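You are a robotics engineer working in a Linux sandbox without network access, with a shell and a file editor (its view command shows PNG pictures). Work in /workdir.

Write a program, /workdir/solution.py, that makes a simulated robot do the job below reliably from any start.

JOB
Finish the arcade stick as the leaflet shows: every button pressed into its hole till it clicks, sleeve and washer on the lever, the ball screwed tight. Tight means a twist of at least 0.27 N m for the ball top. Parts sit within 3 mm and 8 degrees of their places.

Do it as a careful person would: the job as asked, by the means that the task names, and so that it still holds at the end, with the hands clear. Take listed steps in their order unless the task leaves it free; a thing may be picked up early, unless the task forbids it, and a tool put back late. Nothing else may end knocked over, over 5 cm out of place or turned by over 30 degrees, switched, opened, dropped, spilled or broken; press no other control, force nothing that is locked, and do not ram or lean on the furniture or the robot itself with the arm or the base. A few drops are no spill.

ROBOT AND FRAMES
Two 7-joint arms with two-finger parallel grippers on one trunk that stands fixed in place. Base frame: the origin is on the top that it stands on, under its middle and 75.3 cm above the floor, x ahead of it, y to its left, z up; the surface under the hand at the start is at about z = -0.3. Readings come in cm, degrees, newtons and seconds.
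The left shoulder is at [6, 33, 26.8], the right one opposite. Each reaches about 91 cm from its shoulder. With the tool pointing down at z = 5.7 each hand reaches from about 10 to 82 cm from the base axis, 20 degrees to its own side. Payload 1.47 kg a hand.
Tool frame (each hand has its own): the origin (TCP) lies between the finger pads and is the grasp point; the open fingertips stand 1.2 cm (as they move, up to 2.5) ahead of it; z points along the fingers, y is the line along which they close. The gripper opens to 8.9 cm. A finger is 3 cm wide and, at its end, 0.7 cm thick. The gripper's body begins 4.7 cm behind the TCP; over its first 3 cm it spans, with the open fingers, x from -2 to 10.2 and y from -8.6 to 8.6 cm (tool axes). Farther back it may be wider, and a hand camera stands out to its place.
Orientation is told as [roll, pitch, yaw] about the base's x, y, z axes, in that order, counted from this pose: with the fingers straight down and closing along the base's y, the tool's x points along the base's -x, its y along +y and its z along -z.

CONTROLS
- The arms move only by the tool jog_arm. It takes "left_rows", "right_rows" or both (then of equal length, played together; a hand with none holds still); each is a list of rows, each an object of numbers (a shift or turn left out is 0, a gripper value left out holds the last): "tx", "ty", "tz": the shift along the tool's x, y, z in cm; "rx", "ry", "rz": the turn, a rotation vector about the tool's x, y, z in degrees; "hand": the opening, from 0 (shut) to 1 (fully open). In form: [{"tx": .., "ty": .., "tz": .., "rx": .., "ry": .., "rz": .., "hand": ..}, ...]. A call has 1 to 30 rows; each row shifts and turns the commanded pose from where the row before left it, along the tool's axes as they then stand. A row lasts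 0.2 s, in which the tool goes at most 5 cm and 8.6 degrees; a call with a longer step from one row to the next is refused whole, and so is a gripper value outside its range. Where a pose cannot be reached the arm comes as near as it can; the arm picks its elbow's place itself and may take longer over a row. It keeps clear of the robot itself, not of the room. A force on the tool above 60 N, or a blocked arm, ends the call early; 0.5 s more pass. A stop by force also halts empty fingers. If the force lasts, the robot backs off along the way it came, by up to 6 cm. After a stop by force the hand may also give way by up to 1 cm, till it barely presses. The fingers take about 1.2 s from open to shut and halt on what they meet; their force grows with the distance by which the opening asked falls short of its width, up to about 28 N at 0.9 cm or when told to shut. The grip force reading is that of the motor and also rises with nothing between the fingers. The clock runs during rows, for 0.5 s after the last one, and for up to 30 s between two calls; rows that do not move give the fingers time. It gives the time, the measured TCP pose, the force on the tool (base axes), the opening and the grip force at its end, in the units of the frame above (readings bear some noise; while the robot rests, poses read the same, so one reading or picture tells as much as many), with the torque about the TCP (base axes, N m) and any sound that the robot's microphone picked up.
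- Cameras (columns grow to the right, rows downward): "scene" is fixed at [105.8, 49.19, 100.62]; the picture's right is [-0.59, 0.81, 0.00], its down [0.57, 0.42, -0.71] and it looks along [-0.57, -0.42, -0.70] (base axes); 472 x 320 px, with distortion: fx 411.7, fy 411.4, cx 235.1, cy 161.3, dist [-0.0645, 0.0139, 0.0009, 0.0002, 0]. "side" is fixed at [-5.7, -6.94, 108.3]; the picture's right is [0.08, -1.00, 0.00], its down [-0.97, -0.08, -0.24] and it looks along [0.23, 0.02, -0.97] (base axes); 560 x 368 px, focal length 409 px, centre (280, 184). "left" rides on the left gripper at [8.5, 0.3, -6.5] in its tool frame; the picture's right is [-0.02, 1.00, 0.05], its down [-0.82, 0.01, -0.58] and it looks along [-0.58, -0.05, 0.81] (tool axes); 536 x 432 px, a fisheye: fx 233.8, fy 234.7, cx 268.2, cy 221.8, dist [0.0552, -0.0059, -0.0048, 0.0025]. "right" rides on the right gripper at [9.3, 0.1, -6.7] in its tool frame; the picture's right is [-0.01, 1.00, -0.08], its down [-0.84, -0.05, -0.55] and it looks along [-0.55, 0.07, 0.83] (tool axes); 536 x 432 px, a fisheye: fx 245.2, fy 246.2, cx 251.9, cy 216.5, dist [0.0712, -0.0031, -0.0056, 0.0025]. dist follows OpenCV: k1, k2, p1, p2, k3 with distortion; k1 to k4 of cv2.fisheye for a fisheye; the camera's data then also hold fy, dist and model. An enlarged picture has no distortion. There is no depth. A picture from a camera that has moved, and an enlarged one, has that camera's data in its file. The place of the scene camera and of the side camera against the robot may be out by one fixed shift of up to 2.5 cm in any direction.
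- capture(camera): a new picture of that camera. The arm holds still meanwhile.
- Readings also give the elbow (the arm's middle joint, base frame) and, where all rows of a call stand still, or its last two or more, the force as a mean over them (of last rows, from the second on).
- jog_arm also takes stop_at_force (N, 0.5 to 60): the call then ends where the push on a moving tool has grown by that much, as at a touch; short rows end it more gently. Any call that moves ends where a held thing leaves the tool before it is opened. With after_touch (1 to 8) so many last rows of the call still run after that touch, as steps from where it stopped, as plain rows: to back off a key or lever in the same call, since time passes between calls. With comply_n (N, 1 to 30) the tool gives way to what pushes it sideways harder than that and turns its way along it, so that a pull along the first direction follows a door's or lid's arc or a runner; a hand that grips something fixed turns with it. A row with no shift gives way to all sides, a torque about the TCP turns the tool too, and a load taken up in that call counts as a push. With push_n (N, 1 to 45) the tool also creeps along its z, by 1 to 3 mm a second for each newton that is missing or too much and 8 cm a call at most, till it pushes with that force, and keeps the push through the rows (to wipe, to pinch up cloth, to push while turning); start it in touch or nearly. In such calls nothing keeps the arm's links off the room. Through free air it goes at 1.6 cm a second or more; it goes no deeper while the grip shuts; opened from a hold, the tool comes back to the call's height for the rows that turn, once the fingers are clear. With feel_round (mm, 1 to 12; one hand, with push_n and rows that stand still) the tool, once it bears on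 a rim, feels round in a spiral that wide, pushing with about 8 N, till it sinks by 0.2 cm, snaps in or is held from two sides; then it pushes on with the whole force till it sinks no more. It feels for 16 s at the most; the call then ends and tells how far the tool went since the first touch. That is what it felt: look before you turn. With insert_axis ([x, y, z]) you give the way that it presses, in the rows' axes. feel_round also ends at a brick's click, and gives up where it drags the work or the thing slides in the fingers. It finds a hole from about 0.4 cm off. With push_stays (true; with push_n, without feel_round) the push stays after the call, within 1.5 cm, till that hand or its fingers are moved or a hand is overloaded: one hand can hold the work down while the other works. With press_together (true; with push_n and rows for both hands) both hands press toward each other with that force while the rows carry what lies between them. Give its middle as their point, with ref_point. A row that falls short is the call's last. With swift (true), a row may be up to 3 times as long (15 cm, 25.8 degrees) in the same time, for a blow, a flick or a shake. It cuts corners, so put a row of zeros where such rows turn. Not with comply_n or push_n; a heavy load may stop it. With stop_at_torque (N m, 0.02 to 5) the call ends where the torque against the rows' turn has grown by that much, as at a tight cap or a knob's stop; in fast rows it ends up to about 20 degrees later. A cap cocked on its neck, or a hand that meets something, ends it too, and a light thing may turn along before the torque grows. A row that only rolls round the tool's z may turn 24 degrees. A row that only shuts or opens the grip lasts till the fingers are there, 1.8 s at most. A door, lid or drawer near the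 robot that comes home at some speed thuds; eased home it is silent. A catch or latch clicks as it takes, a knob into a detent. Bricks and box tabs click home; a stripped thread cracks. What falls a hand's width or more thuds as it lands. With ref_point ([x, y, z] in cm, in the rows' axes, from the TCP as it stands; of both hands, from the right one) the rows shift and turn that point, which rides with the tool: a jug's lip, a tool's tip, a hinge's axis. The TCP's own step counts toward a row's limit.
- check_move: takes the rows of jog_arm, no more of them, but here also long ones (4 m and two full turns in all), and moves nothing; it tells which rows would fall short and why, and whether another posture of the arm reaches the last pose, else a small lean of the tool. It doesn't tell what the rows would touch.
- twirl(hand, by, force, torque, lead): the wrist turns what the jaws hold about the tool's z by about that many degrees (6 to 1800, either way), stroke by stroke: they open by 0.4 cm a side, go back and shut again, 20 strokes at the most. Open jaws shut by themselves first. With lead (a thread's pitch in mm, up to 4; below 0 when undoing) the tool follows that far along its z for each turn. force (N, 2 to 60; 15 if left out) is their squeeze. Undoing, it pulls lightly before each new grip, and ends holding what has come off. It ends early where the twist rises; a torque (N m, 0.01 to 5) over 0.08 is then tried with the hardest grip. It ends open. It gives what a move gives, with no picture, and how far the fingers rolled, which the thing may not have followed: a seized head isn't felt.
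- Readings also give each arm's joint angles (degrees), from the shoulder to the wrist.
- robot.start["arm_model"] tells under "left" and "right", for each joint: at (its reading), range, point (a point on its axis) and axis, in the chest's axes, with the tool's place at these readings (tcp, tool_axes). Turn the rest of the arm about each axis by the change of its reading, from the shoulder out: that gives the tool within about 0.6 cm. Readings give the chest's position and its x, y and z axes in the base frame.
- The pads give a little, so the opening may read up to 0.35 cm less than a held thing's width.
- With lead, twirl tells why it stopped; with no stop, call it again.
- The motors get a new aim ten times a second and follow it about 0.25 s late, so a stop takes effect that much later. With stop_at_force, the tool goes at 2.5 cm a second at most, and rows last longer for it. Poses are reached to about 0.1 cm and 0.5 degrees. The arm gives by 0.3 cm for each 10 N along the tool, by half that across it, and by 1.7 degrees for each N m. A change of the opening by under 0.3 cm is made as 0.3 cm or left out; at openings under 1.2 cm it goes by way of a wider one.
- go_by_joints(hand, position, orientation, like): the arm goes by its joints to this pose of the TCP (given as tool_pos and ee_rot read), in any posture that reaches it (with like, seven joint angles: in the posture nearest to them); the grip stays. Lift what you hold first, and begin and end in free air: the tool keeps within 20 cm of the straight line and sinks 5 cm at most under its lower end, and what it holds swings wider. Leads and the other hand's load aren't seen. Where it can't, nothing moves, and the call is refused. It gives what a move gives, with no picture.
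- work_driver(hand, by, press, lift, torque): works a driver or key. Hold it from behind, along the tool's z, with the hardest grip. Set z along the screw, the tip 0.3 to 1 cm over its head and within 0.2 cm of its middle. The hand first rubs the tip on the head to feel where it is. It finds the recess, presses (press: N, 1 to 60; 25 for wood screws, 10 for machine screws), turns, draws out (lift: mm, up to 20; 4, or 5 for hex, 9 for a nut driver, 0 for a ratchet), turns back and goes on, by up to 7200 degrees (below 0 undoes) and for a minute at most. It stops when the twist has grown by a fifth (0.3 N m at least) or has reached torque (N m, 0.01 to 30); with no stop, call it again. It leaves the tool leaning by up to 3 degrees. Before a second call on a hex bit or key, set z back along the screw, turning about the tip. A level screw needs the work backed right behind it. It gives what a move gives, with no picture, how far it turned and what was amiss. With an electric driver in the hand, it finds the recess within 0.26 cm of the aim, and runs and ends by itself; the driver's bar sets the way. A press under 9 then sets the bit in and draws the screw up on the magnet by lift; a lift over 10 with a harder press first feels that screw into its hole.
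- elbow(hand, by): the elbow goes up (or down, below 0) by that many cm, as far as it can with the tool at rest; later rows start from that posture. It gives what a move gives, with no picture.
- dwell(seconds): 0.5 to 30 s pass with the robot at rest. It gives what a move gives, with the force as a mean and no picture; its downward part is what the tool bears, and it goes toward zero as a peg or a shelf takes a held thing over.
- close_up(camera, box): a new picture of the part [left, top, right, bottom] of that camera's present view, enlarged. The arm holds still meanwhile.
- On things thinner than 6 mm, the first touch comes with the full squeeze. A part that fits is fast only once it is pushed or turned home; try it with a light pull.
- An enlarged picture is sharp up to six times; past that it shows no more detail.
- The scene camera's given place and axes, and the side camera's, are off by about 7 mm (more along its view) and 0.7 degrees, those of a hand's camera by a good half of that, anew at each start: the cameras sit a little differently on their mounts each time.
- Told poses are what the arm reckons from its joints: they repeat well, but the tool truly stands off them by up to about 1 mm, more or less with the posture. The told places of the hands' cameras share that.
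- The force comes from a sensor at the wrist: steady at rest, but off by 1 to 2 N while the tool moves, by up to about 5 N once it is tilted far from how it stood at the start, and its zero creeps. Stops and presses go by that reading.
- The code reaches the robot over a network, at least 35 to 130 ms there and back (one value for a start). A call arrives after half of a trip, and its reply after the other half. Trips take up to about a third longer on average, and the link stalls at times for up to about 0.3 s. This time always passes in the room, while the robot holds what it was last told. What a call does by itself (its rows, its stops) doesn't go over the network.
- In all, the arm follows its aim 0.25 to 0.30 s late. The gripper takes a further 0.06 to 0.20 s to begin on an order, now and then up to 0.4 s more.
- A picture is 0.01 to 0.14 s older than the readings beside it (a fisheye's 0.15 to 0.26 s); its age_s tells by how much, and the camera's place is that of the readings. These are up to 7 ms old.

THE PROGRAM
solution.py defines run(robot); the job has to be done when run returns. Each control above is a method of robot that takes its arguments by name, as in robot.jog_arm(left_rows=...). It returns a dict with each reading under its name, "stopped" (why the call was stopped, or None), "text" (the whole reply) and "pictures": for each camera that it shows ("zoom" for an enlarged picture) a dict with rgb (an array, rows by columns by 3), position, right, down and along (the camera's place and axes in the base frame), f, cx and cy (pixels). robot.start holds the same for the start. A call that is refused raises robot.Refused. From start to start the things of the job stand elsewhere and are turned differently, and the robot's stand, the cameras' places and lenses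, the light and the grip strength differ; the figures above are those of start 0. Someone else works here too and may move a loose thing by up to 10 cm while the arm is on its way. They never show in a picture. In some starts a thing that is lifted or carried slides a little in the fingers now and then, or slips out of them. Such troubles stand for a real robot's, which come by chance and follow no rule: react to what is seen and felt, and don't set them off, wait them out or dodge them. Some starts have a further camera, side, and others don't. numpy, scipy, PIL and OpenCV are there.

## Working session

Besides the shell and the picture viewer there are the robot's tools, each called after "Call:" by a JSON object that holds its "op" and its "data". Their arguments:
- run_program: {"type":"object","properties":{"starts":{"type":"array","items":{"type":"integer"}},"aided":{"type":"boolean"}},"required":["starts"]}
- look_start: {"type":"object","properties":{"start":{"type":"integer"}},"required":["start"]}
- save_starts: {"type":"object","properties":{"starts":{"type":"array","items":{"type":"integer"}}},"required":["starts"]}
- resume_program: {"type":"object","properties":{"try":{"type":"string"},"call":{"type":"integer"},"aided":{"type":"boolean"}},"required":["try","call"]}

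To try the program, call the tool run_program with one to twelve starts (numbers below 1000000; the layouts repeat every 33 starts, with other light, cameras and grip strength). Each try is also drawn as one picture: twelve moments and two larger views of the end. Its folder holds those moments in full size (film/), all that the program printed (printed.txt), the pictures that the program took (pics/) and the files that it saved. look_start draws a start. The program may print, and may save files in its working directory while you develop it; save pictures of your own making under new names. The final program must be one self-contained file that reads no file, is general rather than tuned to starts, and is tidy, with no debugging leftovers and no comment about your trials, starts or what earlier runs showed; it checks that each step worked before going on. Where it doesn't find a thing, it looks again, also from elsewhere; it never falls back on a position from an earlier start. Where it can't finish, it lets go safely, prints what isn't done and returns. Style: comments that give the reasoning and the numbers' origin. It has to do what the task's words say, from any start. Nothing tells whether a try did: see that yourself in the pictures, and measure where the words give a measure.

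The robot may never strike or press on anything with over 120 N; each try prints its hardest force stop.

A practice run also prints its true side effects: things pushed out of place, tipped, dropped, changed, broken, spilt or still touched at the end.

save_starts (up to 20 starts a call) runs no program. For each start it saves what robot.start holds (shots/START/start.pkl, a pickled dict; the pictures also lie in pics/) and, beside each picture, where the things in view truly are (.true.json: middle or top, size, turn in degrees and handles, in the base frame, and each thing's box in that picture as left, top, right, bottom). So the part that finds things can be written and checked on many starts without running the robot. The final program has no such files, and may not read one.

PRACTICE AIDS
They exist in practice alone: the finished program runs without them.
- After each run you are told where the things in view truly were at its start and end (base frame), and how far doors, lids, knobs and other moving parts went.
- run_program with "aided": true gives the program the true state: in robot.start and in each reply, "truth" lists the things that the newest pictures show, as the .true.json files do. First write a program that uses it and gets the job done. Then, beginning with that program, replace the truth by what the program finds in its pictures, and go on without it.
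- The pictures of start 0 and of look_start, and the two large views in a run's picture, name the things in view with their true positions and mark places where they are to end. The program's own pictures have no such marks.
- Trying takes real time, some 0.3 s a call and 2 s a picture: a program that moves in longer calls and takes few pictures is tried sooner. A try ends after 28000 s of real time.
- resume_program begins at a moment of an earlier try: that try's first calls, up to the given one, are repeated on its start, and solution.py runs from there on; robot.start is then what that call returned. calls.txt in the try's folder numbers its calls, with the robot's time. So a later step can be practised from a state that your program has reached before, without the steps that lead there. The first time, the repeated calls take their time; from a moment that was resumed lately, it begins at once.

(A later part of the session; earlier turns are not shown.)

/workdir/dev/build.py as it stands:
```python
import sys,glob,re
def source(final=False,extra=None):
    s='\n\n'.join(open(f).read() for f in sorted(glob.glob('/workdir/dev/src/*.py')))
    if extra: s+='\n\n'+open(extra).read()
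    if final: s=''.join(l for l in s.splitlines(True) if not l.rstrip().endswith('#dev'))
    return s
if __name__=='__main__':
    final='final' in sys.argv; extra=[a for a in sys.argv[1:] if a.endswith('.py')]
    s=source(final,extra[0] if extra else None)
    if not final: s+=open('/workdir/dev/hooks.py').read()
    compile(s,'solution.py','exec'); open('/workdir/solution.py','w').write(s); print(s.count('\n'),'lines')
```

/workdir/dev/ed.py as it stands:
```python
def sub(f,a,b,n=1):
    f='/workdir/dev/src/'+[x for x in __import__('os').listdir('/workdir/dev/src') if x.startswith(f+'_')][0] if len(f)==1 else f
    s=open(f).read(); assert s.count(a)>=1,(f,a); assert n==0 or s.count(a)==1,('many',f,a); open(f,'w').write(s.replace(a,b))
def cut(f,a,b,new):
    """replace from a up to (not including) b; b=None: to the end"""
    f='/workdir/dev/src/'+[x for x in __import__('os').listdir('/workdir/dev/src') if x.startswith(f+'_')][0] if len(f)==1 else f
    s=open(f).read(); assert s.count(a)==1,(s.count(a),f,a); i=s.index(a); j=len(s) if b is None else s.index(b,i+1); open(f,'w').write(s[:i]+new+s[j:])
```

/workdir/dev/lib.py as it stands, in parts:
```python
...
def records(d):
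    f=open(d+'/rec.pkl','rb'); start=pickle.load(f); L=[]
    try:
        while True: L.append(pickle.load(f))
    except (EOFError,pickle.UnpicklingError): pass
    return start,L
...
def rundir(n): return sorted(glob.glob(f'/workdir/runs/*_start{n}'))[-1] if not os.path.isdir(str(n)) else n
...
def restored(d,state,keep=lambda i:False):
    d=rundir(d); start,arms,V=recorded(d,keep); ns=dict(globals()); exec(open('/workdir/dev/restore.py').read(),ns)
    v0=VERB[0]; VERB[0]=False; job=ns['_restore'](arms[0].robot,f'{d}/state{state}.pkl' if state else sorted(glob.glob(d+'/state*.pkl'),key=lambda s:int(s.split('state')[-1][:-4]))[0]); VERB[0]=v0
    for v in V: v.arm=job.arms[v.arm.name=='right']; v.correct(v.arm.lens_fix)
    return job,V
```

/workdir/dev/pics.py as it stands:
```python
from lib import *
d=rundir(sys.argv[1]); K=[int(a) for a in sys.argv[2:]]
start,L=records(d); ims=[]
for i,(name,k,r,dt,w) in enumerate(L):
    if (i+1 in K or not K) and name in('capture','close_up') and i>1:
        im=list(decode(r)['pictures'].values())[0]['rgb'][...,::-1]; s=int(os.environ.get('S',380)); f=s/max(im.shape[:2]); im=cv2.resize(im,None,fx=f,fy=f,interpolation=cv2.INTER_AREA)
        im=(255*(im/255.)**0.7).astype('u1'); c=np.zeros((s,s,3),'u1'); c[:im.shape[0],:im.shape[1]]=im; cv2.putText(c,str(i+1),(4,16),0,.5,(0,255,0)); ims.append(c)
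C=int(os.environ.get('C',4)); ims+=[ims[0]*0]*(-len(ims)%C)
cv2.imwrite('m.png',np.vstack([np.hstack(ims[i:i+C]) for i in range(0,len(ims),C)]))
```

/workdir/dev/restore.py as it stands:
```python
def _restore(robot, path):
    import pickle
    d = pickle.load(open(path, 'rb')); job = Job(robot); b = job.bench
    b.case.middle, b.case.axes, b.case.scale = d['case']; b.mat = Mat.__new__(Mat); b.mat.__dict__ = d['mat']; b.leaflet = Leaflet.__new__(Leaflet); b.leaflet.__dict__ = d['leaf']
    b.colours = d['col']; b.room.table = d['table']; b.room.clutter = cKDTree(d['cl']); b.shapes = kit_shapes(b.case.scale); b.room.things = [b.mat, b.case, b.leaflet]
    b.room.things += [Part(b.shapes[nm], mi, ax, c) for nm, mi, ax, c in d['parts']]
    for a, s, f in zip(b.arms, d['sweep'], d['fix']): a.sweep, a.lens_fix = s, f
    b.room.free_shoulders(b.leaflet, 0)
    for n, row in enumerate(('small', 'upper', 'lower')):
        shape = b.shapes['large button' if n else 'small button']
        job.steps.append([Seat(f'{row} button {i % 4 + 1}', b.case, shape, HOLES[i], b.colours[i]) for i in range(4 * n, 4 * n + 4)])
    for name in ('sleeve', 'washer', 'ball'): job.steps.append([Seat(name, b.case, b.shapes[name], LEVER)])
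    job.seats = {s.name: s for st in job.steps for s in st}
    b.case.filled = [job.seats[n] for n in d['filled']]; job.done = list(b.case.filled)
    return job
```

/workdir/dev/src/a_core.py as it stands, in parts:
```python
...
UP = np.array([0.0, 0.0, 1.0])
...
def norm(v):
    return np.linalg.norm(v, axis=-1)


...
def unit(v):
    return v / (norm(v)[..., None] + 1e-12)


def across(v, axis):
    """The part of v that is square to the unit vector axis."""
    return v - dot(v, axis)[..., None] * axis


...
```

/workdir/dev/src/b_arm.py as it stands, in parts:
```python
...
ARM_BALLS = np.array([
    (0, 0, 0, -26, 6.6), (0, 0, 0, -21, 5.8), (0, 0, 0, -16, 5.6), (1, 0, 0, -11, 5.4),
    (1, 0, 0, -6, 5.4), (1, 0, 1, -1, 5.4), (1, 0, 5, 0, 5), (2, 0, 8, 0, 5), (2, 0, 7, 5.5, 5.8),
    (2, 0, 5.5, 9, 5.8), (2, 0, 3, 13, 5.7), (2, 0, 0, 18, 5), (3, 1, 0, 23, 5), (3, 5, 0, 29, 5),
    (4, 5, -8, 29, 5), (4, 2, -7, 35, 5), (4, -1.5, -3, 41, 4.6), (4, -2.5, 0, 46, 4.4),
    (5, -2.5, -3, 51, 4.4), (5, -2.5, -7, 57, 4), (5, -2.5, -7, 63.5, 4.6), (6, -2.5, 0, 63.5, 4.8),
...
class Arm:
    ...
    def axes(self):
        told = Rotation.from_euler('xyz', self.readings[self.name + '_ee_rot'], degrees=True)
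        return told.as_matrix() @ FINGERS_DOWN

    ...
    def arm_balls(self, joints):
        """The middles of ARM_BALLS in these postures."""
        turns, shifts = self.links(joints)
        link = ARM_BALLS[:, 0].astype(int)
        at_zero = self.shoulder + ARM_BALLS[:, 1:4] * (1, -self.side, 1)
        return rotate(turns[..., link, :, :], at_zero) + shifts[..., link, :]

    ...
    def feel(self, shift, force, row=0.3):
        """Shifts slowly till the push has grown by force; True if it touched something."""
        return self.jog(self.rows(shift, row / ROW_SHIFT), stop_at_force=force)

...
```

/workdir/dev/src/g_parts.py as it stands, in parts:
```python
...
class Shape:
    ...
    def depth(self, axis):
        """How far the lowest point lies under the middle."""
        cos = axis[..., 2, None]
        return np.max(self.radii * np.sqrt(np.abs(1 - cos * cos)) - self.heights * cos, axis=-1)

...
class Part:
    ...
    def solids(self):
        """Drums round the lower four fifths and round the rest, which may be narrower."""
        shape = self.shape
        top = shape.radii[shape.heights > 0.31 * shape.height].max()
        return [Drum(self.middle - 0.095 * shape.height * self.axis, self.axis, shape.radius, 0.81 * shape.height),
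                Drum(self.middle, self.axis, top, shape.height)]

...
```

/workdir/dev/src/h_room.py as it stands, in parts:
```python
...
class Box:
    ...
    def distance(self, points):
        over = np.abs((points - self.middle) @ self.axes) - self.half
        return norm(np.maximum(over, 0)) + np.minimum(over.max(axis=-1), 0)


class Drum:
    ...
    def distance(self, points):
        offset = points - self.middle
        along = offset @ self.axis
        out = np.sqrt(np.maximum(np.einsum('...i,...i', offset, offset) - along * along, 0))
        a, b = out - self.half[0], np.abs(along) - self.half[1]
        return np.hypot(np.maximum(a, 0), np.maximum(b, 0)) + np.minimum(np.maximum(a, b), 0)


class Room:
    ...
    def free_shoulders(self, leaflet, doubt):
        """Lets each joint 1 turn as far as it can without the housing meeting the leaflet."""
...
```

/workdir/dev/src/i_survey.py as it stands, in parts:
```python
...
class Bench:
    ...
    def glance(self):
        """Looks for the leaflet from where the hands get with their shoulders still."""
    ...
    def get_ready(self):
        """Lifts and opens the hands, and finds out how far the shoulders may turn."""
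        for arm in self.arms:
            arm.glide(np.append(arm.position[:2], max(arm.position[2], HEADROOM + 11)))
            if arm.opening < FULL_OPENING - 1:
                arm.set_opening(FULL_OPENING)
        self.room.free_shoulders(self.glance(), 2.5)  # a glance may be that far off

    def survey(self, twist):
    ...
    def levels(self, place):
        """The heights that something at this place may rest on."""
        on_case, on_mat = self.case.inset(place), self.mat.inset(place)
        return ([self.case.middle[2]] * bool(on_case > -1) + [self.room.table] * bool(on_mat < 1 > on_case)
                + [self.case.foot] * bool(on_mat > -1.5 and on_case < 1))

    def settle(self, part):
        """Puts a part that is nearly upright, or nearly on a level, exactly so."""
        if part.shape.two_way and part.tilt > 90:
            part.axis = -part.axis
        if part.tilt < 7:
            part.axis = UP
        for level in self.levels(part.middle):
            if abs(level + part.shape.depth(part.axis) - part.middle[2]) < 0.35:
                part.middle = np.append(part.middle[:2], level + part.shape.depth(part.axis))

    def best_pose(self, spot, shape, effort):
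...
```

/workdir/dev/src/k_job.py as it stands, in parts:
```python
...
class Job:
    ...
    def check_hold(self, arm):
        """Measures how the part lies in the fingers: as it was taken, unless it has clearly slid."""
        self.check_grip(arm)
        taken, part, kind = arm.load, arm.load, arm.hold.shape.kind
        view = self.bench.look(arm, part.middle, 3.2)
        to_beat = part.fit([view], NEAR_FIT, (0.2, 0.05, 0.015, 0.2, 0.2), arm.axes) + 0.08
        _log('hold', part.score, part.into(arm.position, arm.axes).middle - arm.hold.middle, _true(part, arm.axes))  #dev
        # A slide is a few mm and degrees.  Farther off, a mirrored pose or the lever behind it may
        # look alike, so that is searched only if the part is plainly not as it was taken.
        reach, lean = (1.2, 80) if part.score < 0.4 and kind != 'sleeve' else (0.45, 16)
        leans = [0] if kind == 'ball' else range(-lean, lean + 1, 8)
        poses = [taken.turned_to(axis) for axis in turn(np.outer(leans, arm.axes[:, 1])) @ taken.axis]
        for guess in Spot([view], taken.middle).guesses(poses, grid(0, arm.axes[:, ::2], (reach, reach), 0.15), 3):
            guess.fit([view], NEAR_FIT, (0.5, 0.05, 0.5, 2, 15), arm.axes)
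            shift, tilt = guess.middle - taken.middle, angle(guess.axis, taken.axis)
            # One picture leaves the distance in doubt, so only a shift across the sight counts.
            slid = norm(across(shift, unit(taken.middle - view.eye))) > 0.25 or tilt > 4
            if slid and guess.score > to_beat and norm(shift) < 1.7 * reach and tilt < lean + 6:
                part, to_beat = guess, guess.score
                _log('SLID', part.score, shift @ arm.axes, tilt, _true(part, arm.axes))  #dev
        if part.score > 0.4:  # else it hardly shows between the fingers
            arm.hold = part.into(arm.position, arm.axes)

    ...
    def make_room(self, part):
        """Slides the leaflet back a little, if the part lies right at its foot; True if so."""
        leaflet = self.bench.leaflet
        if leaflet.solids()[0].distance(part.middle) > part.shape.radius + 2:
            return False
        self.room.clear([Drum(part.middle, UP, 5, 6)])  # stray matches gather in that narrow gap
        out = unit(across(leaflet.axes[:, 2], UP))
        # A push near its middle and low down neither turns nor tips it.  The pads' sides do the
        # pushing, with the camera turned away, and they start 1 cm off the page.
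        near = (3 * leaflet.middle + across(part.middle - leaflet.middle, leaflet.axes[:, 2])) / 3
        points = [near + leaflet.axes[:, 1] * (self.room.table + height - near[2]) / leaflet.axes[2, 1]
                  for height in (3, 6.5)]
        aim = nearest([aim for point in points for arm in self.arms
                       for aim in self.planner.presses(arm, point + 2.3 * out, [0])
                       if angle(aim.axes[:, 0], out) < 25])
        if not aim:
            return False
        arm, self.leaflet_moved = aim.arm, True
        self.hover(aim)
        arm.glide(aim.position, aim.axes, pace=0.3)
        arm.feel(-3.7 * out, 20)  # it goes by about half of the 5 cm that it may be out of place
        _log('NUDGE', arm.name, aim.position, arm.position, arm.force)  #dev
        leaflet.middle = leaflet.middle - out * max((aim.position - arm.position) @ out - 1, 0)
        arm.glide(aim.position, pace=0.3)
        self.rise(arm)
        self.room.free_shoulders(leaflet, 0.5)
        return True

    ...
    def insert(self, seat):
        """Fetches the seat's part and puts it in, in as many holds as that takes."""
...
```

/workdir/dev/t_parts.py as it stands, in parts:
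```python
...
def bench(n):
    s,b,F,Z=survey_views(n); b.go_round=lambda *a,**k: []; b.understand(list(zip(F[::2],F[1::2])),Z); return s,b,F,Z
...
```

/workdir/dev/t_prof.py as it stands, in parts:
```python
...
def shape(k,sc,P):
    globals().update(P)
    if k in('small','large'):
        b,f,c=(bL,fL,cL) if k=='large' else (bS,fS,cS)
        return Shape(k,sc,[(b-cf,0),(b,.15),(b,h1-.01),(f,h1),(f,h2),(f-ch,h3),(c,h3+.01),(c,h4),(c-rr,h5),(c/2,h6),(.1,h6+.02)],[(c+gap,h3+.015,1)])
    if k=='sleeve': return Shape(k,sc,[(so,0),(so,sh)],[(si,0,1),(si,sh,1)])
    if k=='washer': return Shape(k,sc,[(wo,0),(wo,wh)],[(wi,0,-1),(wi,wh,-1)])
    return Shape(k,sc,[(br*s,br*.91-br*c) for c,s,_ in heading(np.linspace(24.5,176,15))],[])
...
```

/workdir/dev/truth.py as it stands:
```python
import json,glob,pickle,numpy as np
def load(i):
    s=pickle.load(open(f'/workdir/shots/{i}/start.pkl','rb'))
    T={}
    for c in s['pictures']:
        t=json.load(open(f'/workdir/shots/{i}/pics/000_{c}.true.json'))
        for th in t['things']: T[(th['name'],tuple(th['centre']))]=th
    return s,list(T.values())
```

```bash
cd /workdir/dev; export OMP_NUM_THREADS=1; head -32 ../runs/024_start59/log.txt | grep -v found | cut -c1-260; cat > t_j.py <<'E'
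from lib import *
# joints and modelled gaps to the leaflet for a range of calls
d=rundir(sys.argv[1]); a,b=int(sys.argv[2]),int(sys.argv[3]); job,_=restored(d,int(sys.argv[4]) if len(sys.argv)>4 else 0); start,L=records(d); l=job.bench.leaflet
print('leaflet',l.middle,l.half,l.axes[:,2],[x.sweep for x in job.arms],[x.swivels for x in job.arms])
for i in range(a,b+1):
    n,k,r,dt,w=L[i-1]
    if isinstance(r,str) or n in('capture','close_up'): continue
    h=k.get('hand') or ('left' if 'left_rows' in k else 'right'); arm=job.arms[h=='right']; q=np.array(r[h+'_joint angles'])
    g=l.solids()[0].distance(arm.arm_balls(q))-ARM_BALLS[:,4]
    print(i,n[:6],h[0],w[-3:-1],q.round(),'like',np.round(k.get('like',[])),'pos',np.round(r[h+'_tool_pos']),'gap %.1f ball %d'%(g.min(),g.argmin()))
E
python3 t_j.py 59 76 92; python3 t_j.py 40 604 615;  python3 t_j.py 156 552 562 521
```

```text
[13] leaflet 4877 3606 [19.72, -5.65, 13.41] [21.5, 15.6] [0.72, -0.48, 0.51]
[13] sweep left 16.7 [-120.0, 120.0] 8.36 -48.0
[13] sweep right -58.2 [-120.0, -20.0] -1.44 16.0
[16] case search 0.62 [42.0, -19.39, 4.82] 60
[87]   < go_by_joints 61.5 stopped (right hand): the arm was blocked (upper arm on something outside); the commanded pose is now the measured one ['the right upper arm leant on something, up to 61 N']
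[87] TROUBLE the right arm stopped: stopped (right hand): the arm was blocked (upper arm on something outside); the commanded pose is now the measured one
[92] case search 0.63 [41.78, -19.51, 4.82] 60
[221] calibrated 18 0.91 [41.53, -19.34, 5.22] 0.99 [0.37, 0.06, -0.54, 0.21, 0.03, -0.02] [-0.01, 0.12, 0.11, -0.14, -0.13, -0.37]
[221] mat 0.45 [42.13, -21.44, 0.89] 53.0
[221] leaflet 7338 5793 [19.71, -5.24, 13.42] [21.84, 15.6] [0.71, -0.5, 0.5]
[221] plan 0.23 0.33 [-11.5, -12.6, -0.0]
[221] plan 0.23 0.33 [-11.4, -12.6, -0.0]
[221] plan 0.2 0.33 [-11.4, -12.4, -0.0]
[221] plan 0.2 0.34 [-11.5, -12.5, -0.0]
[221] plan 0.78 0.41 [10.0, -10.3, -0.0]
[221] sweep left -61.8 [-120.0, 120.0] 11.15 -52.0
[221] sweep right -7.6 [-120.0, 120.0] 1.59 16.0
[221] thread 0.0 [0.0, 0.0, 1.0]
[221]    not 0 large button [27.77, -53.67, 1.22] 1.38 0.59
leaflet [19.71 -5.24 13.38] [21.84 15.6 ] [ 0.71 -0.5   0.5 ] [array([-120.,  120.]), array([-120.,  120.])] [[0], [0, 28]]
85 go_by_ l ['travel', 'swing'] [-62. -20.  -1.  55.  -1. 130.   1.] like [-65. -20.   0.  55.   0. 130.   0.] pos [15. 53. 67.] gap 11.4 ball 7
86 jog_ar l ['glide', 'jog'] [-62. -20.  -1.  55.  -1. 130.   1.] like [] pos [15. 53. 67.] gap 11.4 ball 7
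87 go_by_ r ['travel', 'swing'] [-31. -62.   4. 113.  14. 110. -44.] like [-20. -85.   9. 144.  24.  99. -70.] pos [ 22. -33.  52.] gap 1.3 ball 9
88 go_by_ r ['travel', 'swing'] [-62. -20.  -1.  55.  -1. 130.   1.] like [-65. -20.   0.  55.   0. 130.   0.] pos [ 15. -53.  67.] gap 2.2 ball 0
89 jog_ar r ['glide', 'jog'] [-62. -20.  -1.  55.  -2. 130.   1.] like [] pos [ 15. -53.  67.] gap 2.2 ball 0
90 go_by_ l ['travel', 'swing'] [ 25.   6.   1.  71.  12. 102. -77.] like [ 26.   6.  -0.  71.  12. 102. -77.] pos [46.  8. 47.] gap 17.3 ball 8
91 jog_ar l ['glide', 'jog'] [ 25.   6.   1.  71.  12. 103. -76.] like [] pos [47.  8. 47.] gap 17.3 ball 8
leaflet [28.05  0.68 12.81] [21.64 15.6 ] [ 0.83 -0.25  0.51] [array([-120.,  120.]), array([-120.,  120.])] [[0], [0, 28]]
605 jog_ar r ['set_opening', 'jog'] [ 43.  17. -24. 110.   8.  55. 105.] like [] pos [ 55. -14.  15.] gap 9.8 ball 8
606 go_by_ r ['travel', 'swing'] [ 21.  15.   0. 110.  -0.  55. -69.] like [ 21.  15.   0. 111.  -0.  54. -69.] pos [ 55. -14.  15.] gap 7.7 ball 8
607 jog_ar r ['glide', 'jog'] [ 21.  15.   0. 111.   0.  54. -69.] like [] pos [ 55. -14.  15.] gap 7.8 ball 8
610 jog_ar r ['glide', 'jog'] [ 20.  16.   0. 112.   0.  52. -70.] like [] pos [ 55. -15.  14.] gap 7.6 ball 8
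611 jog_ar r ['feel', 'jog'] [ 20.  20.   0. 113.   0.  47. -70.] like [] pos [ 55. -15.  10.] gap 7.3 ball 8
612 twirl r ['finish', 'screw'] [ 83.  54. -78. 110.  58.  69. 175.] like [] pos [ 55. -14.  10.] gap 7.7 ball 10
613 twirl r ['finish', 'screw'] [ 55.  24. -37. 114.  20.  48.  84.] like [] pos [ 55. -14.  10.] gap 10.6 ball 8
614 jog_ar r ['glide', 'jog'] [ 57.  18. -39. 112.  15.  54.  88.] like [] pos [ 55. -14.  15.] gap 11.3 ball 8
leaflet [20.33  5.33 12.72] [21.59 15.6 ] [0.85 0.16 0.5 ] [array([ 32., 120.]), array([-120.,  120.])] [[0, 28], [0]]
553 jog_ar l ['glide', 'jog'] [ 57.  21.   1. 121. -67.  60. -45.] like [] pos [45.  1. 10.] gap 2.5 ball 5
554 jog_ar l ['feel', 'jog'] [ 57.  25.   1. 121. -68.  59. -42.] like [] pos [45.  1.  8.] gap 2.5 ball 5
555 jog_ar l ['feel', 'jog'] [ 57.  25.   1. 121. -69.  59. -41.] like [] pos [45.  1.  8.] gap 2.5 ball 5
556 jog_ar l ['set_opening', 'jog'] [ 57.  25.   1. 121. -69.  59. -41.] like [] pos [45.  1.  8.] gap 2.5 ball 5
557 jog_ar l ['glide', 'jog'] [ 56.  19.   2. 121. -65.  62. -47.] like [] pos [45.  1. 13.] gap 2.5 ball 5
559 go_by_ l ['travel', 'swing'] [ 35. -22. -97.  55.  -2. 130.   1.] like [  36.  -20. -101.   55.    0.  130.    0.] pos [12. 70. 53.] gap 1.0 ball 6
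560 jog_ar l ['glide', 'jog'] [ 34. -21. -97.  56.  -1. 130.   2.] like [] pos [12. 70. 53.] gap 1.0 ball 6
561 jog_ar r ['set_opening', 'jog'] [-62. -20.  -1.  55.  -1. 130.   1.] like [] pos [ 15. -53.  67.] gap 7.0 ball 7
562 go_by_ r ['travel', 'swing'] [ 65.  54.   0.  61.  -0.  66. -24.] like [ 65.  53.  -0.  61.   0.  65. -25.] pos [35. 29.  8.] gap 7.1 ball 10
```

```bash
cd /workdir/dev; export OMP_NUM_THREADS=1; cat > t1.py <<'E'
from lib import *
job,_=restored(59,0); arm=job.arms[1]; q=np.array([-31.,-62,4,113,14,110,-44]); B=arm.arm_balls(q); l=job.bench.leaflet
print(np.c_[B,ARM_BALLS[:,4],l.solids()[0].distance(B)-ARM_BALLS[:,4],job.room.fixtures[0].distance(B)-ARM_BALLS[:,4]][5:16])
for d in sorted(glob.glob('/workdir/runs/02[24]_*')):
    start,L=records(d); last={}
    for i,(n,k,r,dt,w) in enumerate(L):
        if isinstance(r,str): continue
        if n=='twirl':
            h=k['hand']; print(d[-8:],h[0],k['by'],np.round(last[h+'_joint angles'])[[0,1,2,6]],np.round(r[h+'_joint angles'])[[0,1,2,6]],r.get('fingers rolled'),r.get('strokes'),round(r['time_s']-last['time_s']))
        if 'left_joint angles' in r: last=r
E
python3 t1.py
```

```text
[[  6.5  -32.15  25.8    5.4    7.47  24.62]
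 [  8.56 -28.72  26.8    5.     6.18  22.46]
 [ 10.11 -26.15  26.8    5.     5.36  20.75]
 [  5.43 -24.5   29.38   5.8    2.01  16.61]
 [  2.01 -24.19  31.02   5.8    1.28  15.41]
 [ -2.31 -24.52  32.9    5.7    3.29  15.33]
 [ -7.64 -24.81  35.25   5.     8.38  16.74]
 [-10.98 -22.72  38.48   5.    12.01  15.58]
 [-13.77 -20.71  44.82   5.    18.19  14.85]
 [-18.12 -27.4   45.67   5.    23.06  22.8 ]
 [-15.02 -27.56  51.7    5.    25.76  21.57]]
_start47 r 540 [   8.    3.    2. -130.] [ 9.  3.  1. 50.] 540.0 4 32
_start47 r 720 [10.  2.  0. 10.] [ 7.  3.  3. 10.] 720.0 6 55
_start47 r 720 [ 7.  3.  3. 10.] [ 8.  2.  2. 81.] 111.0 3 18
_start49 r 540 [ 42. -10.   2. 124.] [ 24. -11.  21. 121.] 540.0 4 40
_start49 r 720 [ 42. -10.   3. 113.] [ 22. -11.  24. 111.] 720.0 5 52
_start49 r 720 [ 22. -11.  24. 111.] [ -2. -14.  48. 123.] 210.0 3 28
_start53 l 540 [ 35.  41.   1. 126.] [ 19.  44.  25. -44.] 540.0 4 31
_start53 l 720 [ 38.  41.  -2. 125.] [ 21.  43.  21. -45.] 720.0 5 43
_start53 l 720 [ 21.  43.  21. -45.] [ 20.  44.  22. -51.] 1.0 2 13
_start66 r 540 [ 60.   5.  -3. 127.] [ 46.   6.  11. 128.] 540.0 4 41
_start66 r 720 [ 46.   6.  12. 128.] [ 39.   5.  18. 130.] 720.0 5 53
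_start66 r 720 [ 39.   5.  18. 130.] [35.  6. 23. 69.] 158.0 3 26
_start91 r 540 [ 35.  30.   1. -73.] [ 51.  31. -18.  99.] 540.0 4 31
_start91 r 720 [ 36.  30.  -0. -75.] [ 48.  32. -15.  99.] 720.0 5 43
_start91 r 720 [ 48.  32. -15.  99.] [ 51.  32. -19. 120.] 11.0 2 13
start156 r 540 [ 39.  22.   2. -70.] [ 54.  23. -16. 105.] 540.0 4 31
start156 r 720 [40. 23.  0. 70.] [ 53.  23. -14.  67.] 720.0 6 53
start156 r 720 [ 53.  23. -14.  67.] [ 40.  22.   1. -11.] 506.0 6 49
_start35 l 540 [ 42.  37.  -2. 130.] [ 22.  40.  24. -39.] 540.0 4 31
_start35 l 720 [ 42.  37.  -2. 129.] [ 22.  39.  23. -40.] 720.0 5 44
_start35 l 720 [ 22.  39.  23. -40.] [  11.   44.   40. -129.] 84.0 3 15
_start37 l 540 [ 51.  34.  -2. 129.] [ 28.  37.  27. -39.] 540.0 4 31
_start37 l 720 [ 50.  34.  -1. 129.] [ 28.  37.  27. -40.] 720.0 5 44
_start37 l 720 [ 28.  37.  27. -40.] [37. 35. 15. 13.] 156.0 4 27
_start40 r 540 [ 20.  20.   1. -69.] [ 42.  22. -23. 103.] 540.0 4 31
_start40 r 720 [ 20.  20.   0. -70.] [ 83.  54. -78. 175.] 668.0 9 64
_start40 r 720 [ 83.  54. -78. 175.] [ 55.  24. -37.  84.] 450.0 5 49
_start43 l 540 [ 51.  36.   3. -76.] [ 37.  38.  21. -68.] 540.0 5 41
_start43 l 720 [ 51.  35.   2. -76.] [ 36.  38.  22. -69.] 720.0 6 53
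_start43 l 720 [ 36.  38.  22. -69.] [ 41.  37.  16. -25.] 177.0 4 28
_start60 l 540 [ 22.  22.  -0. 151.] [  3.  23.  21. -21.] 540.0 4 32
_start60 l 720 [  19.   22.    2. -138.] [  -1.   24.   24. -131.] 720.0 5 53
_start60 l 720 [  -1.   24.   24. -131.] [16. 22.  5. 14.] 256.0 4 36
_start80 r 540 [   7.    3.    4. -130.] [ 9.  3.  1. 50.] 540.0 4 32
_start80 r 720 [ 8.  3.  2. 90.] [ 8.  4.  2. 91.] 720.0 5 52
_start80 r 720 [ 8.  4.  2. 91.] [ 6.  4.  4. 37.] 163.0 3 26
_start94 l 540 [  9.   8.  12. 142.] [  1.   9.  20. -36.] 540.0 4 33
_start94 l 720 [  7.   8.  14. 143.] [  2.   9.  20. -35.] 720.0 5 44
_start94 l 720 [  2.   9.  20. -35.] [  1.   9.  20. -45.] 1.0 2 13
```

```bash
cd /workdir/dev; export OMP_NUM_THREADS=1; cat > t1.py <<'E'
from lib import *
for d in sorted(glob.glob('/workdir/runs/02[24]_*')):
    job,_=restored(d,0); l=job.bench.leaflet
    start,L=records(d); o=[]
    for arm in job.arms:
        R=[(i+1,r[arm.name+'_joint angles'],'survey' in w or 'tour' in w or 'glance' in w) for i,(n,k,r,dt,w) in enumerate(L) if not isinstance(r,str) and 'left_joint angles' in r]
        q=np.array([r[1] for r in R]); B=arm.arm_balls(q); x=(B[...,0]-ARM_BALLS[:,4]).min(axis=1); g=(l.solids()[0].distance(B)-ARM_BALLS[:,4])[:,8:]; s=np.array([r[2] for r in R])
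        o.append('q2 %4.0f/%4.0f x %4.0f/%4.0f gap %4.1f(%2d) %4.1f(%2d)'%(q[s,1].min(),q[~s,1].min(),x[s].min(),x[~s].min(),g[s].min(),g[s].min(axis=0).argmin()+8,g[~s].min(),g[~s].min(axis=0).argmin()+8))
    print(d[-8:],*o,sep=' | ')
print(job.arms[0].limits)
E
python3 t1.py; python3 - <<'E'
import cv2,glob,numpy as np
f=sorted(glob.glob('/workdir/shots/26/pics/*.png')); print(f)
ims=[cv2.imread(x) for x in f if 'scene' in x or 'side' in x]; ims=[cv2.resize(i,(700,470)) for i in ims]; cv2.imwrite('m.png',np.hstack(ims))
E
```

```text
start123 | q2  -70/ -97 x  -27/ -30 gap  2.8( 8)  1.7( 8) | q2  -40/ -30 x  -13/ -10 gap  7.2( 8)  6.0( 8)
_start47 | q2  -20/ -20 x   -9/  -9 gap 13.7( 8)  8.0(14) | q2  -72/ -54 x  -25/ -20 gap  4.8( 9)  5.8( 9)
_start49 | q2  -36/ -41 x  -11/  -9 gap 25.8(24) 10.0(24) | q2  -72/ -31 x  -16/ -11 gap 30.3(24) 17.9(24)
_start53 | q2  -33/ -33 x   -9/  -9 gap  5.3( 8)  2.0(10) | q2  -32/ -20 x  -10/  -9 gap 12.9( 8)  7.7(13)
_start66 | q2  -60/ -34 x  -22/ -10 gap 27.6(24)  7.9(24) | q2  -72/ -45 x  -27/ -10 gap 30.9(24) 14.2(24)
_start91 | q2  -44/ -27 x  -16/ -14 gap  1.7( 8)  1.1( 9) | q2  -32/ -20 x  -13/  -9 gap  8.4( 8)  4.8(10)
start156 | q2  -60/ -56 x  -19/ -14 gap  1.8( 8)  1.0( 8) | q2  -40/ -20 x  -12/  -9 gap  8.6( 8)  3.8(13)
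_start35 | q2  -29/ -44 x  -13/ -17 gap  6.4( 8)  1.1(10) | q2  -41/ -20 x  -14/  -9 gap  6.9( 8)  4.1(10)
_start37 | q2  -35/ -21 x  -14/  -9 gap  5.0( 8)  2.0( 9) | q2  -65/ -26 x  -15/ -14 gap  3.9( 8)  1.5( 8)
_start40 | q2  -20/ -34 x   -9/ -11 gap 10.3( 8)  4.9(14) | q2  -42/ -45 x  -14/ -10 gap  5.8( 8)  3.1( 9)
_start43 | q2  -22/ -20 x  -12/  -9 gap 14.6( 8)  6.8(13) | q2  -71/ -59 x  -20/ -23 gap  4.8(10)  3.4( 8)
_start59 | q2  -51/ -20 x  -16/  -9 gap 12.1( 8)  8.2(14) | q2  -62/ -54 x  -23/ -19 gap  1.3( 9)  2.8( 8)
_start60 | q2  -48/ -28 x  -19/ -13 gap  2.6( 8)  1.7( 8) | q2  -31/ -21 x  -14/  -9 gap  7.8( 8)  5.7( 8)
_start80 | q2  -20/ -20 x   -9/  -9 gap 13.6( 8)  7.2(13) | q2  -72/ -36 x  -24/ -13 gap  5.5( 8)  6.5( 8)
_start94 | q2  -75/ -35 x  -23/ -11 gap  3.6( 8)  1.9( 8) | q2  -20/ -20 x   -9/  -9 gap 12.9( 8)  6.6(13)
[[-175.  175.]
 [-116.  118.]
 [-175.  175.]
 [  -3.  181.]
 [-175.  175.]
 [ -95.  178.]
 [-175.  175.]]
['/workdir/shots/26/pics/000_left.png', '/workdir/shots/26/pics/000_right.png', '/workdir/shots/26/pics/000_scene.png', '/workdir/shots/26/pics/000_side.png']
```

View /workdir/dev/m.png

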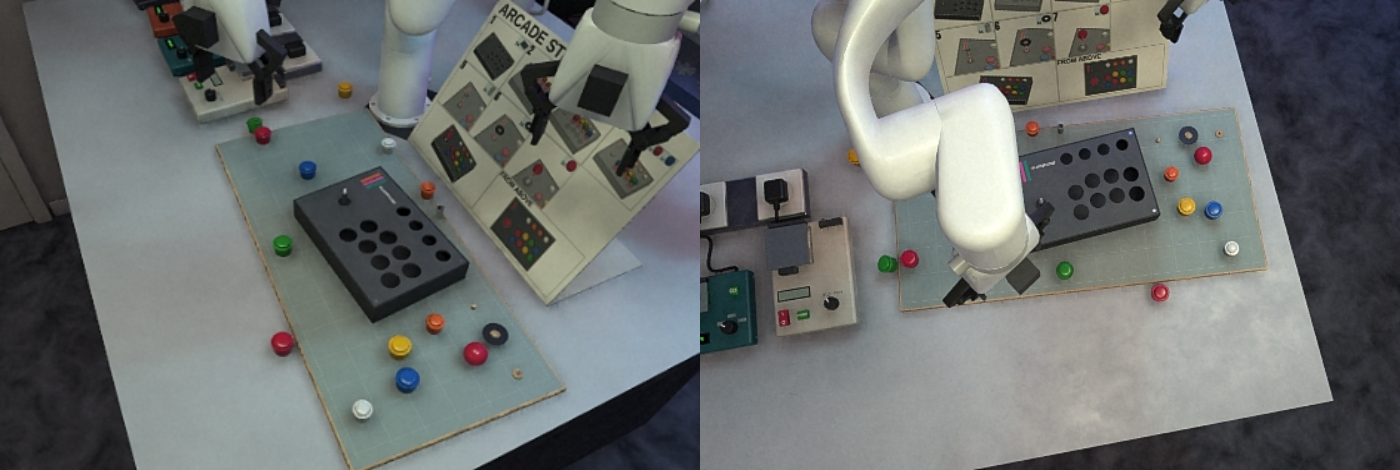

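```bash
cd /workdir/dev; export OMP_NUM_THREADS=1; rng(){ awk -F'[][]' -v a=$2 -v b=$3 '$2>=a && $2<=b' $(ls -d ../runs/*_start$1|tail -1)/log.txt | grep -v '   not \| push \| case 0' | cut -c1-150; }; declare -f rng > rng.sh; rng 60 540 572; echo; rng 37 322 350; echo; rng 80 327 395; python3 t_j.py 60 545 553
```

```text
[540] hold 0.8 [0.13, 0.04, 0.02] ERR [0.21, 0.0, -0.03] tilt 0/0
[543] lowered 0 2.33 [-0.0, 0.07, 1.33] [0.0, -0.2, 1.2]
[544] lowered 0.5 2.33 [-0.24, 0.02, -0.53] [-0.2, -0.2, 1.5]
[547] seated 0.67 [-0.15, 0.04, 0.05] 0.25 ERR [0.02, -0.05, -0.06] tilt 0/0
[547] DONE washer 783.4
[547] PICK ball right [31.27, 32.93, 1.21] 0.0 lam 0.0 cost 2.19
[550] TROUBLE ball no free way for the right arm
[550] PICK ball left [31.27, 32.93, 1.21] 0.0 lam 0.0 cost 2.09
[554] hover 0.95 [-0.01, -0.02, -0.03] hue 1 ERR [-0.04, 0.01, -0.02] tilt 0/0
[554] thread 0.0 [0.0, 0.0, 1.0]
[557] gripped -0.04 [0.0, 0.0, 0.8]
[565] thread 0.61 [-0.07, -0.89, -0.45]
[565] SHOWN 0.97 1.05 ERR [0.03, 0.01, 0.05] tilt 60/60
[570] hold 0.98 [0.07, 0.03, 0.03] ERR [0.03, -0.01, 0.08] tilt 0/0

[324] gripped -0.02 [-0.3, -0.5, 1.0]
[329] hold 0.35 [-0.15, -0.02, -0.0] ERR [-0.45, 0.05, 0.64] tilt 0/0
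[332] lowered 0 0.71 [-0.01, -0.05, 0.12] [-0.8, -0.3, 2.7]
[335] seated 0.55 [0.07, -0.08, 1.42] 6.53 ERR [-0.14, -0.32, -1.25] tilt 0/32
[335] TROUBLE upper button 2 it is not in its place
[348] seated 0.57 [0.05, 0.29, 1.19] 13.87 ERR [-0.14, -0.32, -1.25] tilt 0/32

[327]   < go_by_joints 430.1 stopped (left hand): the held thing left the tool; the commanded pose is now the measured one []
[327] TROUBLE upper button 2 the left arm stopped: stopped (left hand): the held thing left the tool; the commanded pose is now the measured one
[339] found 1 large button [64.52, -10.22, 1.6] 83.55 0.79 0.79 [177.0, 160.0, 39.0]
[339] PICK large button right [64.52, -10.22, 1.6] 83.55 lam 67.5 cost 3.65
[343] hover 0.92 [0.01, -0.0, 0.05] hue 1 ERR [-0.07, -0.02, 0.15] tilt 83/83
[346] gripped 0.01 [-0.5, 0.5, 0.8]
[351] hold 0.97 [0.07, 0.07, -0.02] ERR [0.21, -0.02, 0.13] tilt 0/1
[351] PUT [63.47, -4.29, 1.38] 0.0 15.65
[354] down [0.08, 0.07, 0.08] [2.2, -1.3, 2.1]
[357] hover 0.86 [0.0, 0.02, 0.02] hue 3 ERR [-0.04, 0.2, 0.1] tilt 3/0
[357] PICK large button left [54.2, -2.56, 1.33] 0.0 lam 0.0 cost 0.0
[363] hover 0.97 [0.05, 0.02, 0.04] hue 2 ERR [0.05, -0.04, 0.06] tilt 0/0
[366] gripped 0.01 [0.2, 0.4, 0.6]
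[370] hold 0.95 [0.09, 0.02, -0.02] ERR [0.08, 0.01, -0.07] tilt 0/0
[373] lowered 0 0.69 [0.05, 0.06, -0.05] [0.3, 0.5, 0.1]
[376] seated 0.99 [0.07, -0.02, 0.3] 0.15 ERR [-0.04, -0.01, -0.16] tilt 0/0
[383] press True 0.09 0.1 [0.3, 0.8, 0.2]
[384] DONE upper button 2 525.8
[384] PICK large button right [18.4, -43.61, 0.64] 13.53 lam 15.0 cost 5.42
[389] hover 0.87 [0.17, 0.16, -0.21] hue 2 ERR [-0.13, -0.04, 0.03] tilt 0/0
[389] REPLAN
[389] PICK large button left [25.87, -24.31, 1.33] 0.0 lam 0.0 cost 0.78
[395] hover 0.92 [0.05, -0.05, 0.04] hue 1 ERR [-0.09, -0.06, 0.07] tilt 0/0
leaflet [23.51  5.52 13.1 ] [21.6 15.6] [ 0.86 -0.04  0.5 ] [array([-26., 120.]), array([-120.,  120.])] [[0, 28], [0]]
545 jog_ar l ['set_opening', 'jog'] [  19.   25.    2.  110.   -1.   44. -138.] like [] pos [57. 13.  7.] gap 5.3 ball 8
546 jog_ar l ['glide', 'jog'] [  19.   20.    3.  108.   -1.   51. -138.] like [] pos [57. 14. 12.] gap 5.4 ball 5
548 go_by_ l ['travel', 'swing'] [-26. -20. -39.  55.   0. 130.   0.] like [-26. -20. -39.  55.   0. 130.   0.] pos [10. 59. 64.] gap 0.9 ball 7
549 jog_ar l ['glide', 'jog'] [-26. -20. -40.  54.   0. 130.  -0.] like [] pos [10. 59. 64.] gap 1.0 ball 7
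550 jog_ar r ['set_opening', 'jog'] [-62. -20.  -1.  55.  -1. 130.   1.] like [] pos [ 15. -53.  67.] gap 8.1 ball 8
551 jog_ar l ['set_opening', 'jog'] [-26. -20. -39.  55.  -0. 130.  -0.] like [] pos [10. 59. 64.] gap 0.9 ball 7
552 go_by_ l ['travel', 'swing'] [  0. -28.   0. 171.  -0.  37.  10.] like [  0. -28.   0. 171.   0.  37.  10.] pos [31. 33.  8.] gap 4.4 ball 7
553 jog_ar l ['glide', 'jog'] [  0. -28.  -0. 171.  -0.  37.  10.] like [] pos [31. 33.  8.] gap 4.4 ball 7
```

```bash
cd /workdir/dev; export OMP_NUM_THREADS=1; . ./rng.sh; grep -n 'large button \[5[67]' ../runs/024_start37/log.txt | cut -c1-130; rng 37 315 323; echo ...; rng 37 349 395; S=400 C=3 python3 pics.py 37 321 329 335 341 $(seq 358 372)
```

```text
27:[148]    not 0 large button [57.02, -22.88, 1.91] 6.73 0.54
28:[148]    not 1 large button [56.9, -22.89, 2.06] 89.54 0.39
29:[148]    not 2 large button [57.02, -22.88, 1.91] 6.73 0.54
30:[148] CLOSER large button [57.02, -22.88, 1.91] 0.54
31:[159] found 0 large button [57.37, -23.11, 1.78] 0.0 0.7 0.7 [138.0, 40.0, 31.0]
[315] DONE upper button 1 416.1
[315] PICK large button left [22.95, -36.2, 0.14] 9.5 lam 0.0 cost 0.92
[321] hover 0.64 [0.46, 0.14, -0.18] hue 3 ERR [0.01, 0.14, -0.64] tilt 2/0
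...
[357] found 2 large button [45.94, -2.94, 5.46] 32.28 0.83 0.83 [175.0, 141.0, 28.0]
[357] PICK large button right [45.94, -2.94, 5.46] 32.28 lam 15.0 cost 1.85
[361] hover 0.91 [0.11, -0.05, -0.03] hue 1 ERR [-0.15, -0.09, 0.13] tilt 33/32
[364] gripped 0.01 [1.5, 0.7, 0.9]
[368] hold 0.77 [0.09, 0.12, 0.02] ERR [0.23, 0.1, -0.1] tilt 0/1
[371] lowered 0 0.71 [0.02, 0.02, 0.9] [0.3, 0.6, 0.8]
[372] lowered 0.5 0.71 [0.17, -0.36, -0.27] [-0.3, 0.2, 1.5]
[375] seated 0.98 [0.03, -0.0, 0.27] 0.33 ERR [-0.24, 0.05, -0.25] tilt 0/0
[382] press True 0.28 0.1 [0.1, -0.3, 0.0]
[383] DONE upper button 2 530.6
[383] PICK large button right [44.63, -36.21, 1.54] 0.0 lam 0.0 cost 1.18
[388] hover 0.92 [0.14, -0.1, -0.02] hue 3 ERR [-0.14, 0.09, 0.02] tilt 1/0
[391] gripped 0.01 [0.2, 0.5, 0.4]
[395] hold 0.87 [-0.11, 0.1, 0.01] ERR [0.04, 0.09, 0.06] tilt 0/0
```

View /workdir/dev/m.png

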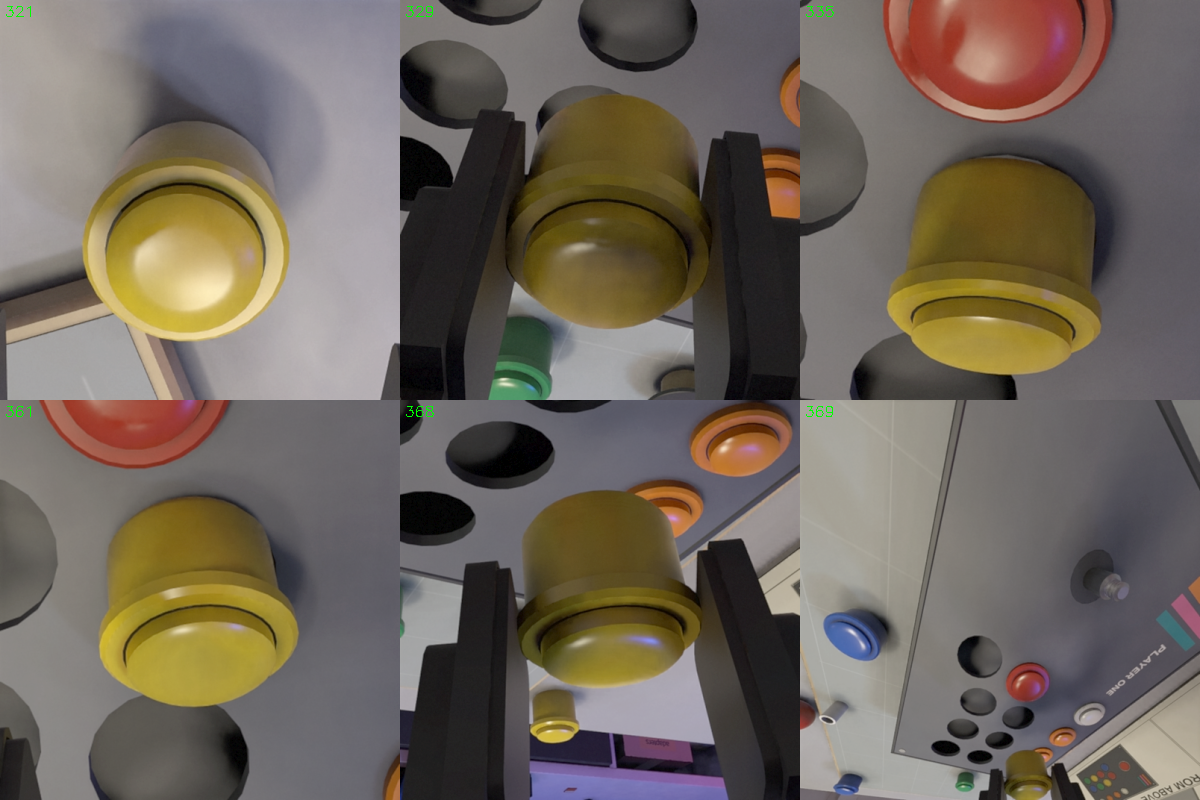

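```bash
cd /workdir/dev; export OMP_NUM_THREADS=1; grep -h 'calibrated\|touched' ../runs/024_start37/log.txt | cut -c1-200; cat > /tmp/e.py <<'E'
import sys; sys.path.insert(0,'/workdir/dev')
from ed import *
sub('i',"""        for level in self.levels(part.middle):
            if abs(level + part.shape.depth(part.axis) - part.middle[2]) < 0.35:
                part.middle = np.append(part.middle[:2], level + part.shape.depth(part.axis))
""","""        lowest = part.middle[2] - part.shape.depth(part.axis)
        over = min((lowest - level for level in self.levels(part.middle)), key=abs)
        # An upright button has nothing else to stand on; other parts may lean, or sit on pegs.
        if over < (0.8 if part.shape.kind == 'button' and part.tilt < 7 else 0.35):
            part.middle = part.middle - over * UP
""")
sub('i',"""        self.room.free_shoulders(self.glance(), 2.5)  # a glance may be that far off
""","""        leaflet = self.glance()
        self.room.free_shoulders(leaflet, 2.5)  # a glance may be that far off
        leaflet.half += 1
        self.room.things = [leaflet]
""")
sub('k',"""            slid = norm(across(shift, unit(taken.middle - view.eye))) > 0.25 or tilt > 4
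""","""            slid = norm(across(shift, unit(taken.middle - view.eye))) > 0.25 or tilt > 4 or misfit
""")
sub('k',"""        reach, lean = (1.2, 80) if part.score < 0.4 and kind != 'sleeve' else (0.45, 16)
""","""        misfit = part.score < 0.5 and kind != 'sleeve'  # which shows poorly in any case
        reach, lean = (1.2, 80) if misfit else (0.45, 16)
""")
sub('k',"self.room.free_shoulders(leaflet, 0.5)","self.room.free_shoulders(leaflet, 1.5)  # it may have turned a little")
sub('k',"arm.feel(-3.7 * out, 20)  # it goes by about half","arm.feel(-3.4 * out, 20)  # it goes by about half")
E
python3 /tmp/e.py; grep -n 'found' ../runs/024_start37/log.txt | head -16 | cut -c1-100
```

```text
[148] calibrated 19 0.8 [46.02, -5.39, 4.9] 1.01 [0.38, -0.01, 0.3, 0.1, -0.02, 0.19] [0.47, -0.01, 0.58, -0.03, 0.01, 0.24]
[179] touched [-0.24, -0.24]
[179] recalibrated -0.24 0.72 [46.03, -5.43, 4.66] 100.71 [0.29, 0.1, 0.61, -0.13, -0.12, 0.21] [0.15, -0.3, 0.96, 0.19, -0.41, 0.2]
12:[148] found 0 large button [67.47, 19.5, 1.78] 0.0 0.85 0.39 [52.0, 75.0, 141.0]
13:[148] found 0 small button [71.53, 9.22, 0.83] 0.0 0.84 0.52 [185.0, 96.0, 34.0]
14:[148] found 0 large button [44.63, -36.21, 1.78] 0.0 0.82 0.35 [41.0, 103.0, 61.0]
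15:[148] found 0 small button [52.22, 10.51, 1.78] 0.0 0.81 0.49 [185.0, 97.0, 37.0]
16:[148] found 0 large button [49.53, 16.2, 1.78] 0.0 0.79 0.29 [56.0, 120.0, 74.0]
17:[148] found 0 large button [37.92, -39.79, 0.83] 0.0 0.76 0.27 [133.0, 37.0, 30.0]
18:[148] found 0 sleeve [63.4, 2.77, 1.63] 0.0 0.73 0.51 [82.0, 76.0, 73.0]
19:[148] found 0 washer [42.33, 18.75, 1.81] 0.0 0.72 0.36 [86.0, 81.0, 76.0]
20:[148] found 0 small button [39.14, -30.3, 1.78] 0.0 0.71 0.37 [180.0, 175.0, 176.0]
21:[148] found 0 large button [36.72, 31.33, 0.83] 0.0 0.71 0.31 [194.0, 161.0, 55.0]
22:[148] found 0 large button [58.64, -6.09, 1.78] 0.0 0.7 0.22 [48.0, 70.0, 136.0]
23:[148] found 0 small button [25.21, -26.35, 0.83] 0.0 0.68 0.35 [190.0, 182.0, 185.0]
25:[148] found 0 ball [68.09, 4.65, 1.14] 0.0 0.67 0.29 [138.0, 39.0, 29.0]
26:[148] found 0 large button [22.95, -36.2, 0.38] 9.5 0.63 0.09 [172.0, 144.0, 35.0]
31:[159] found 0 large button [57.37, -23.11, 1.78] 0.0 0.7 0.7 [138.0, 40.0, 31.0]
98:[357] found 2 large button [45.94, -2.94, 5.46] 32.28 0.83 0.83 [175.0, 141.0, 28.0]
```

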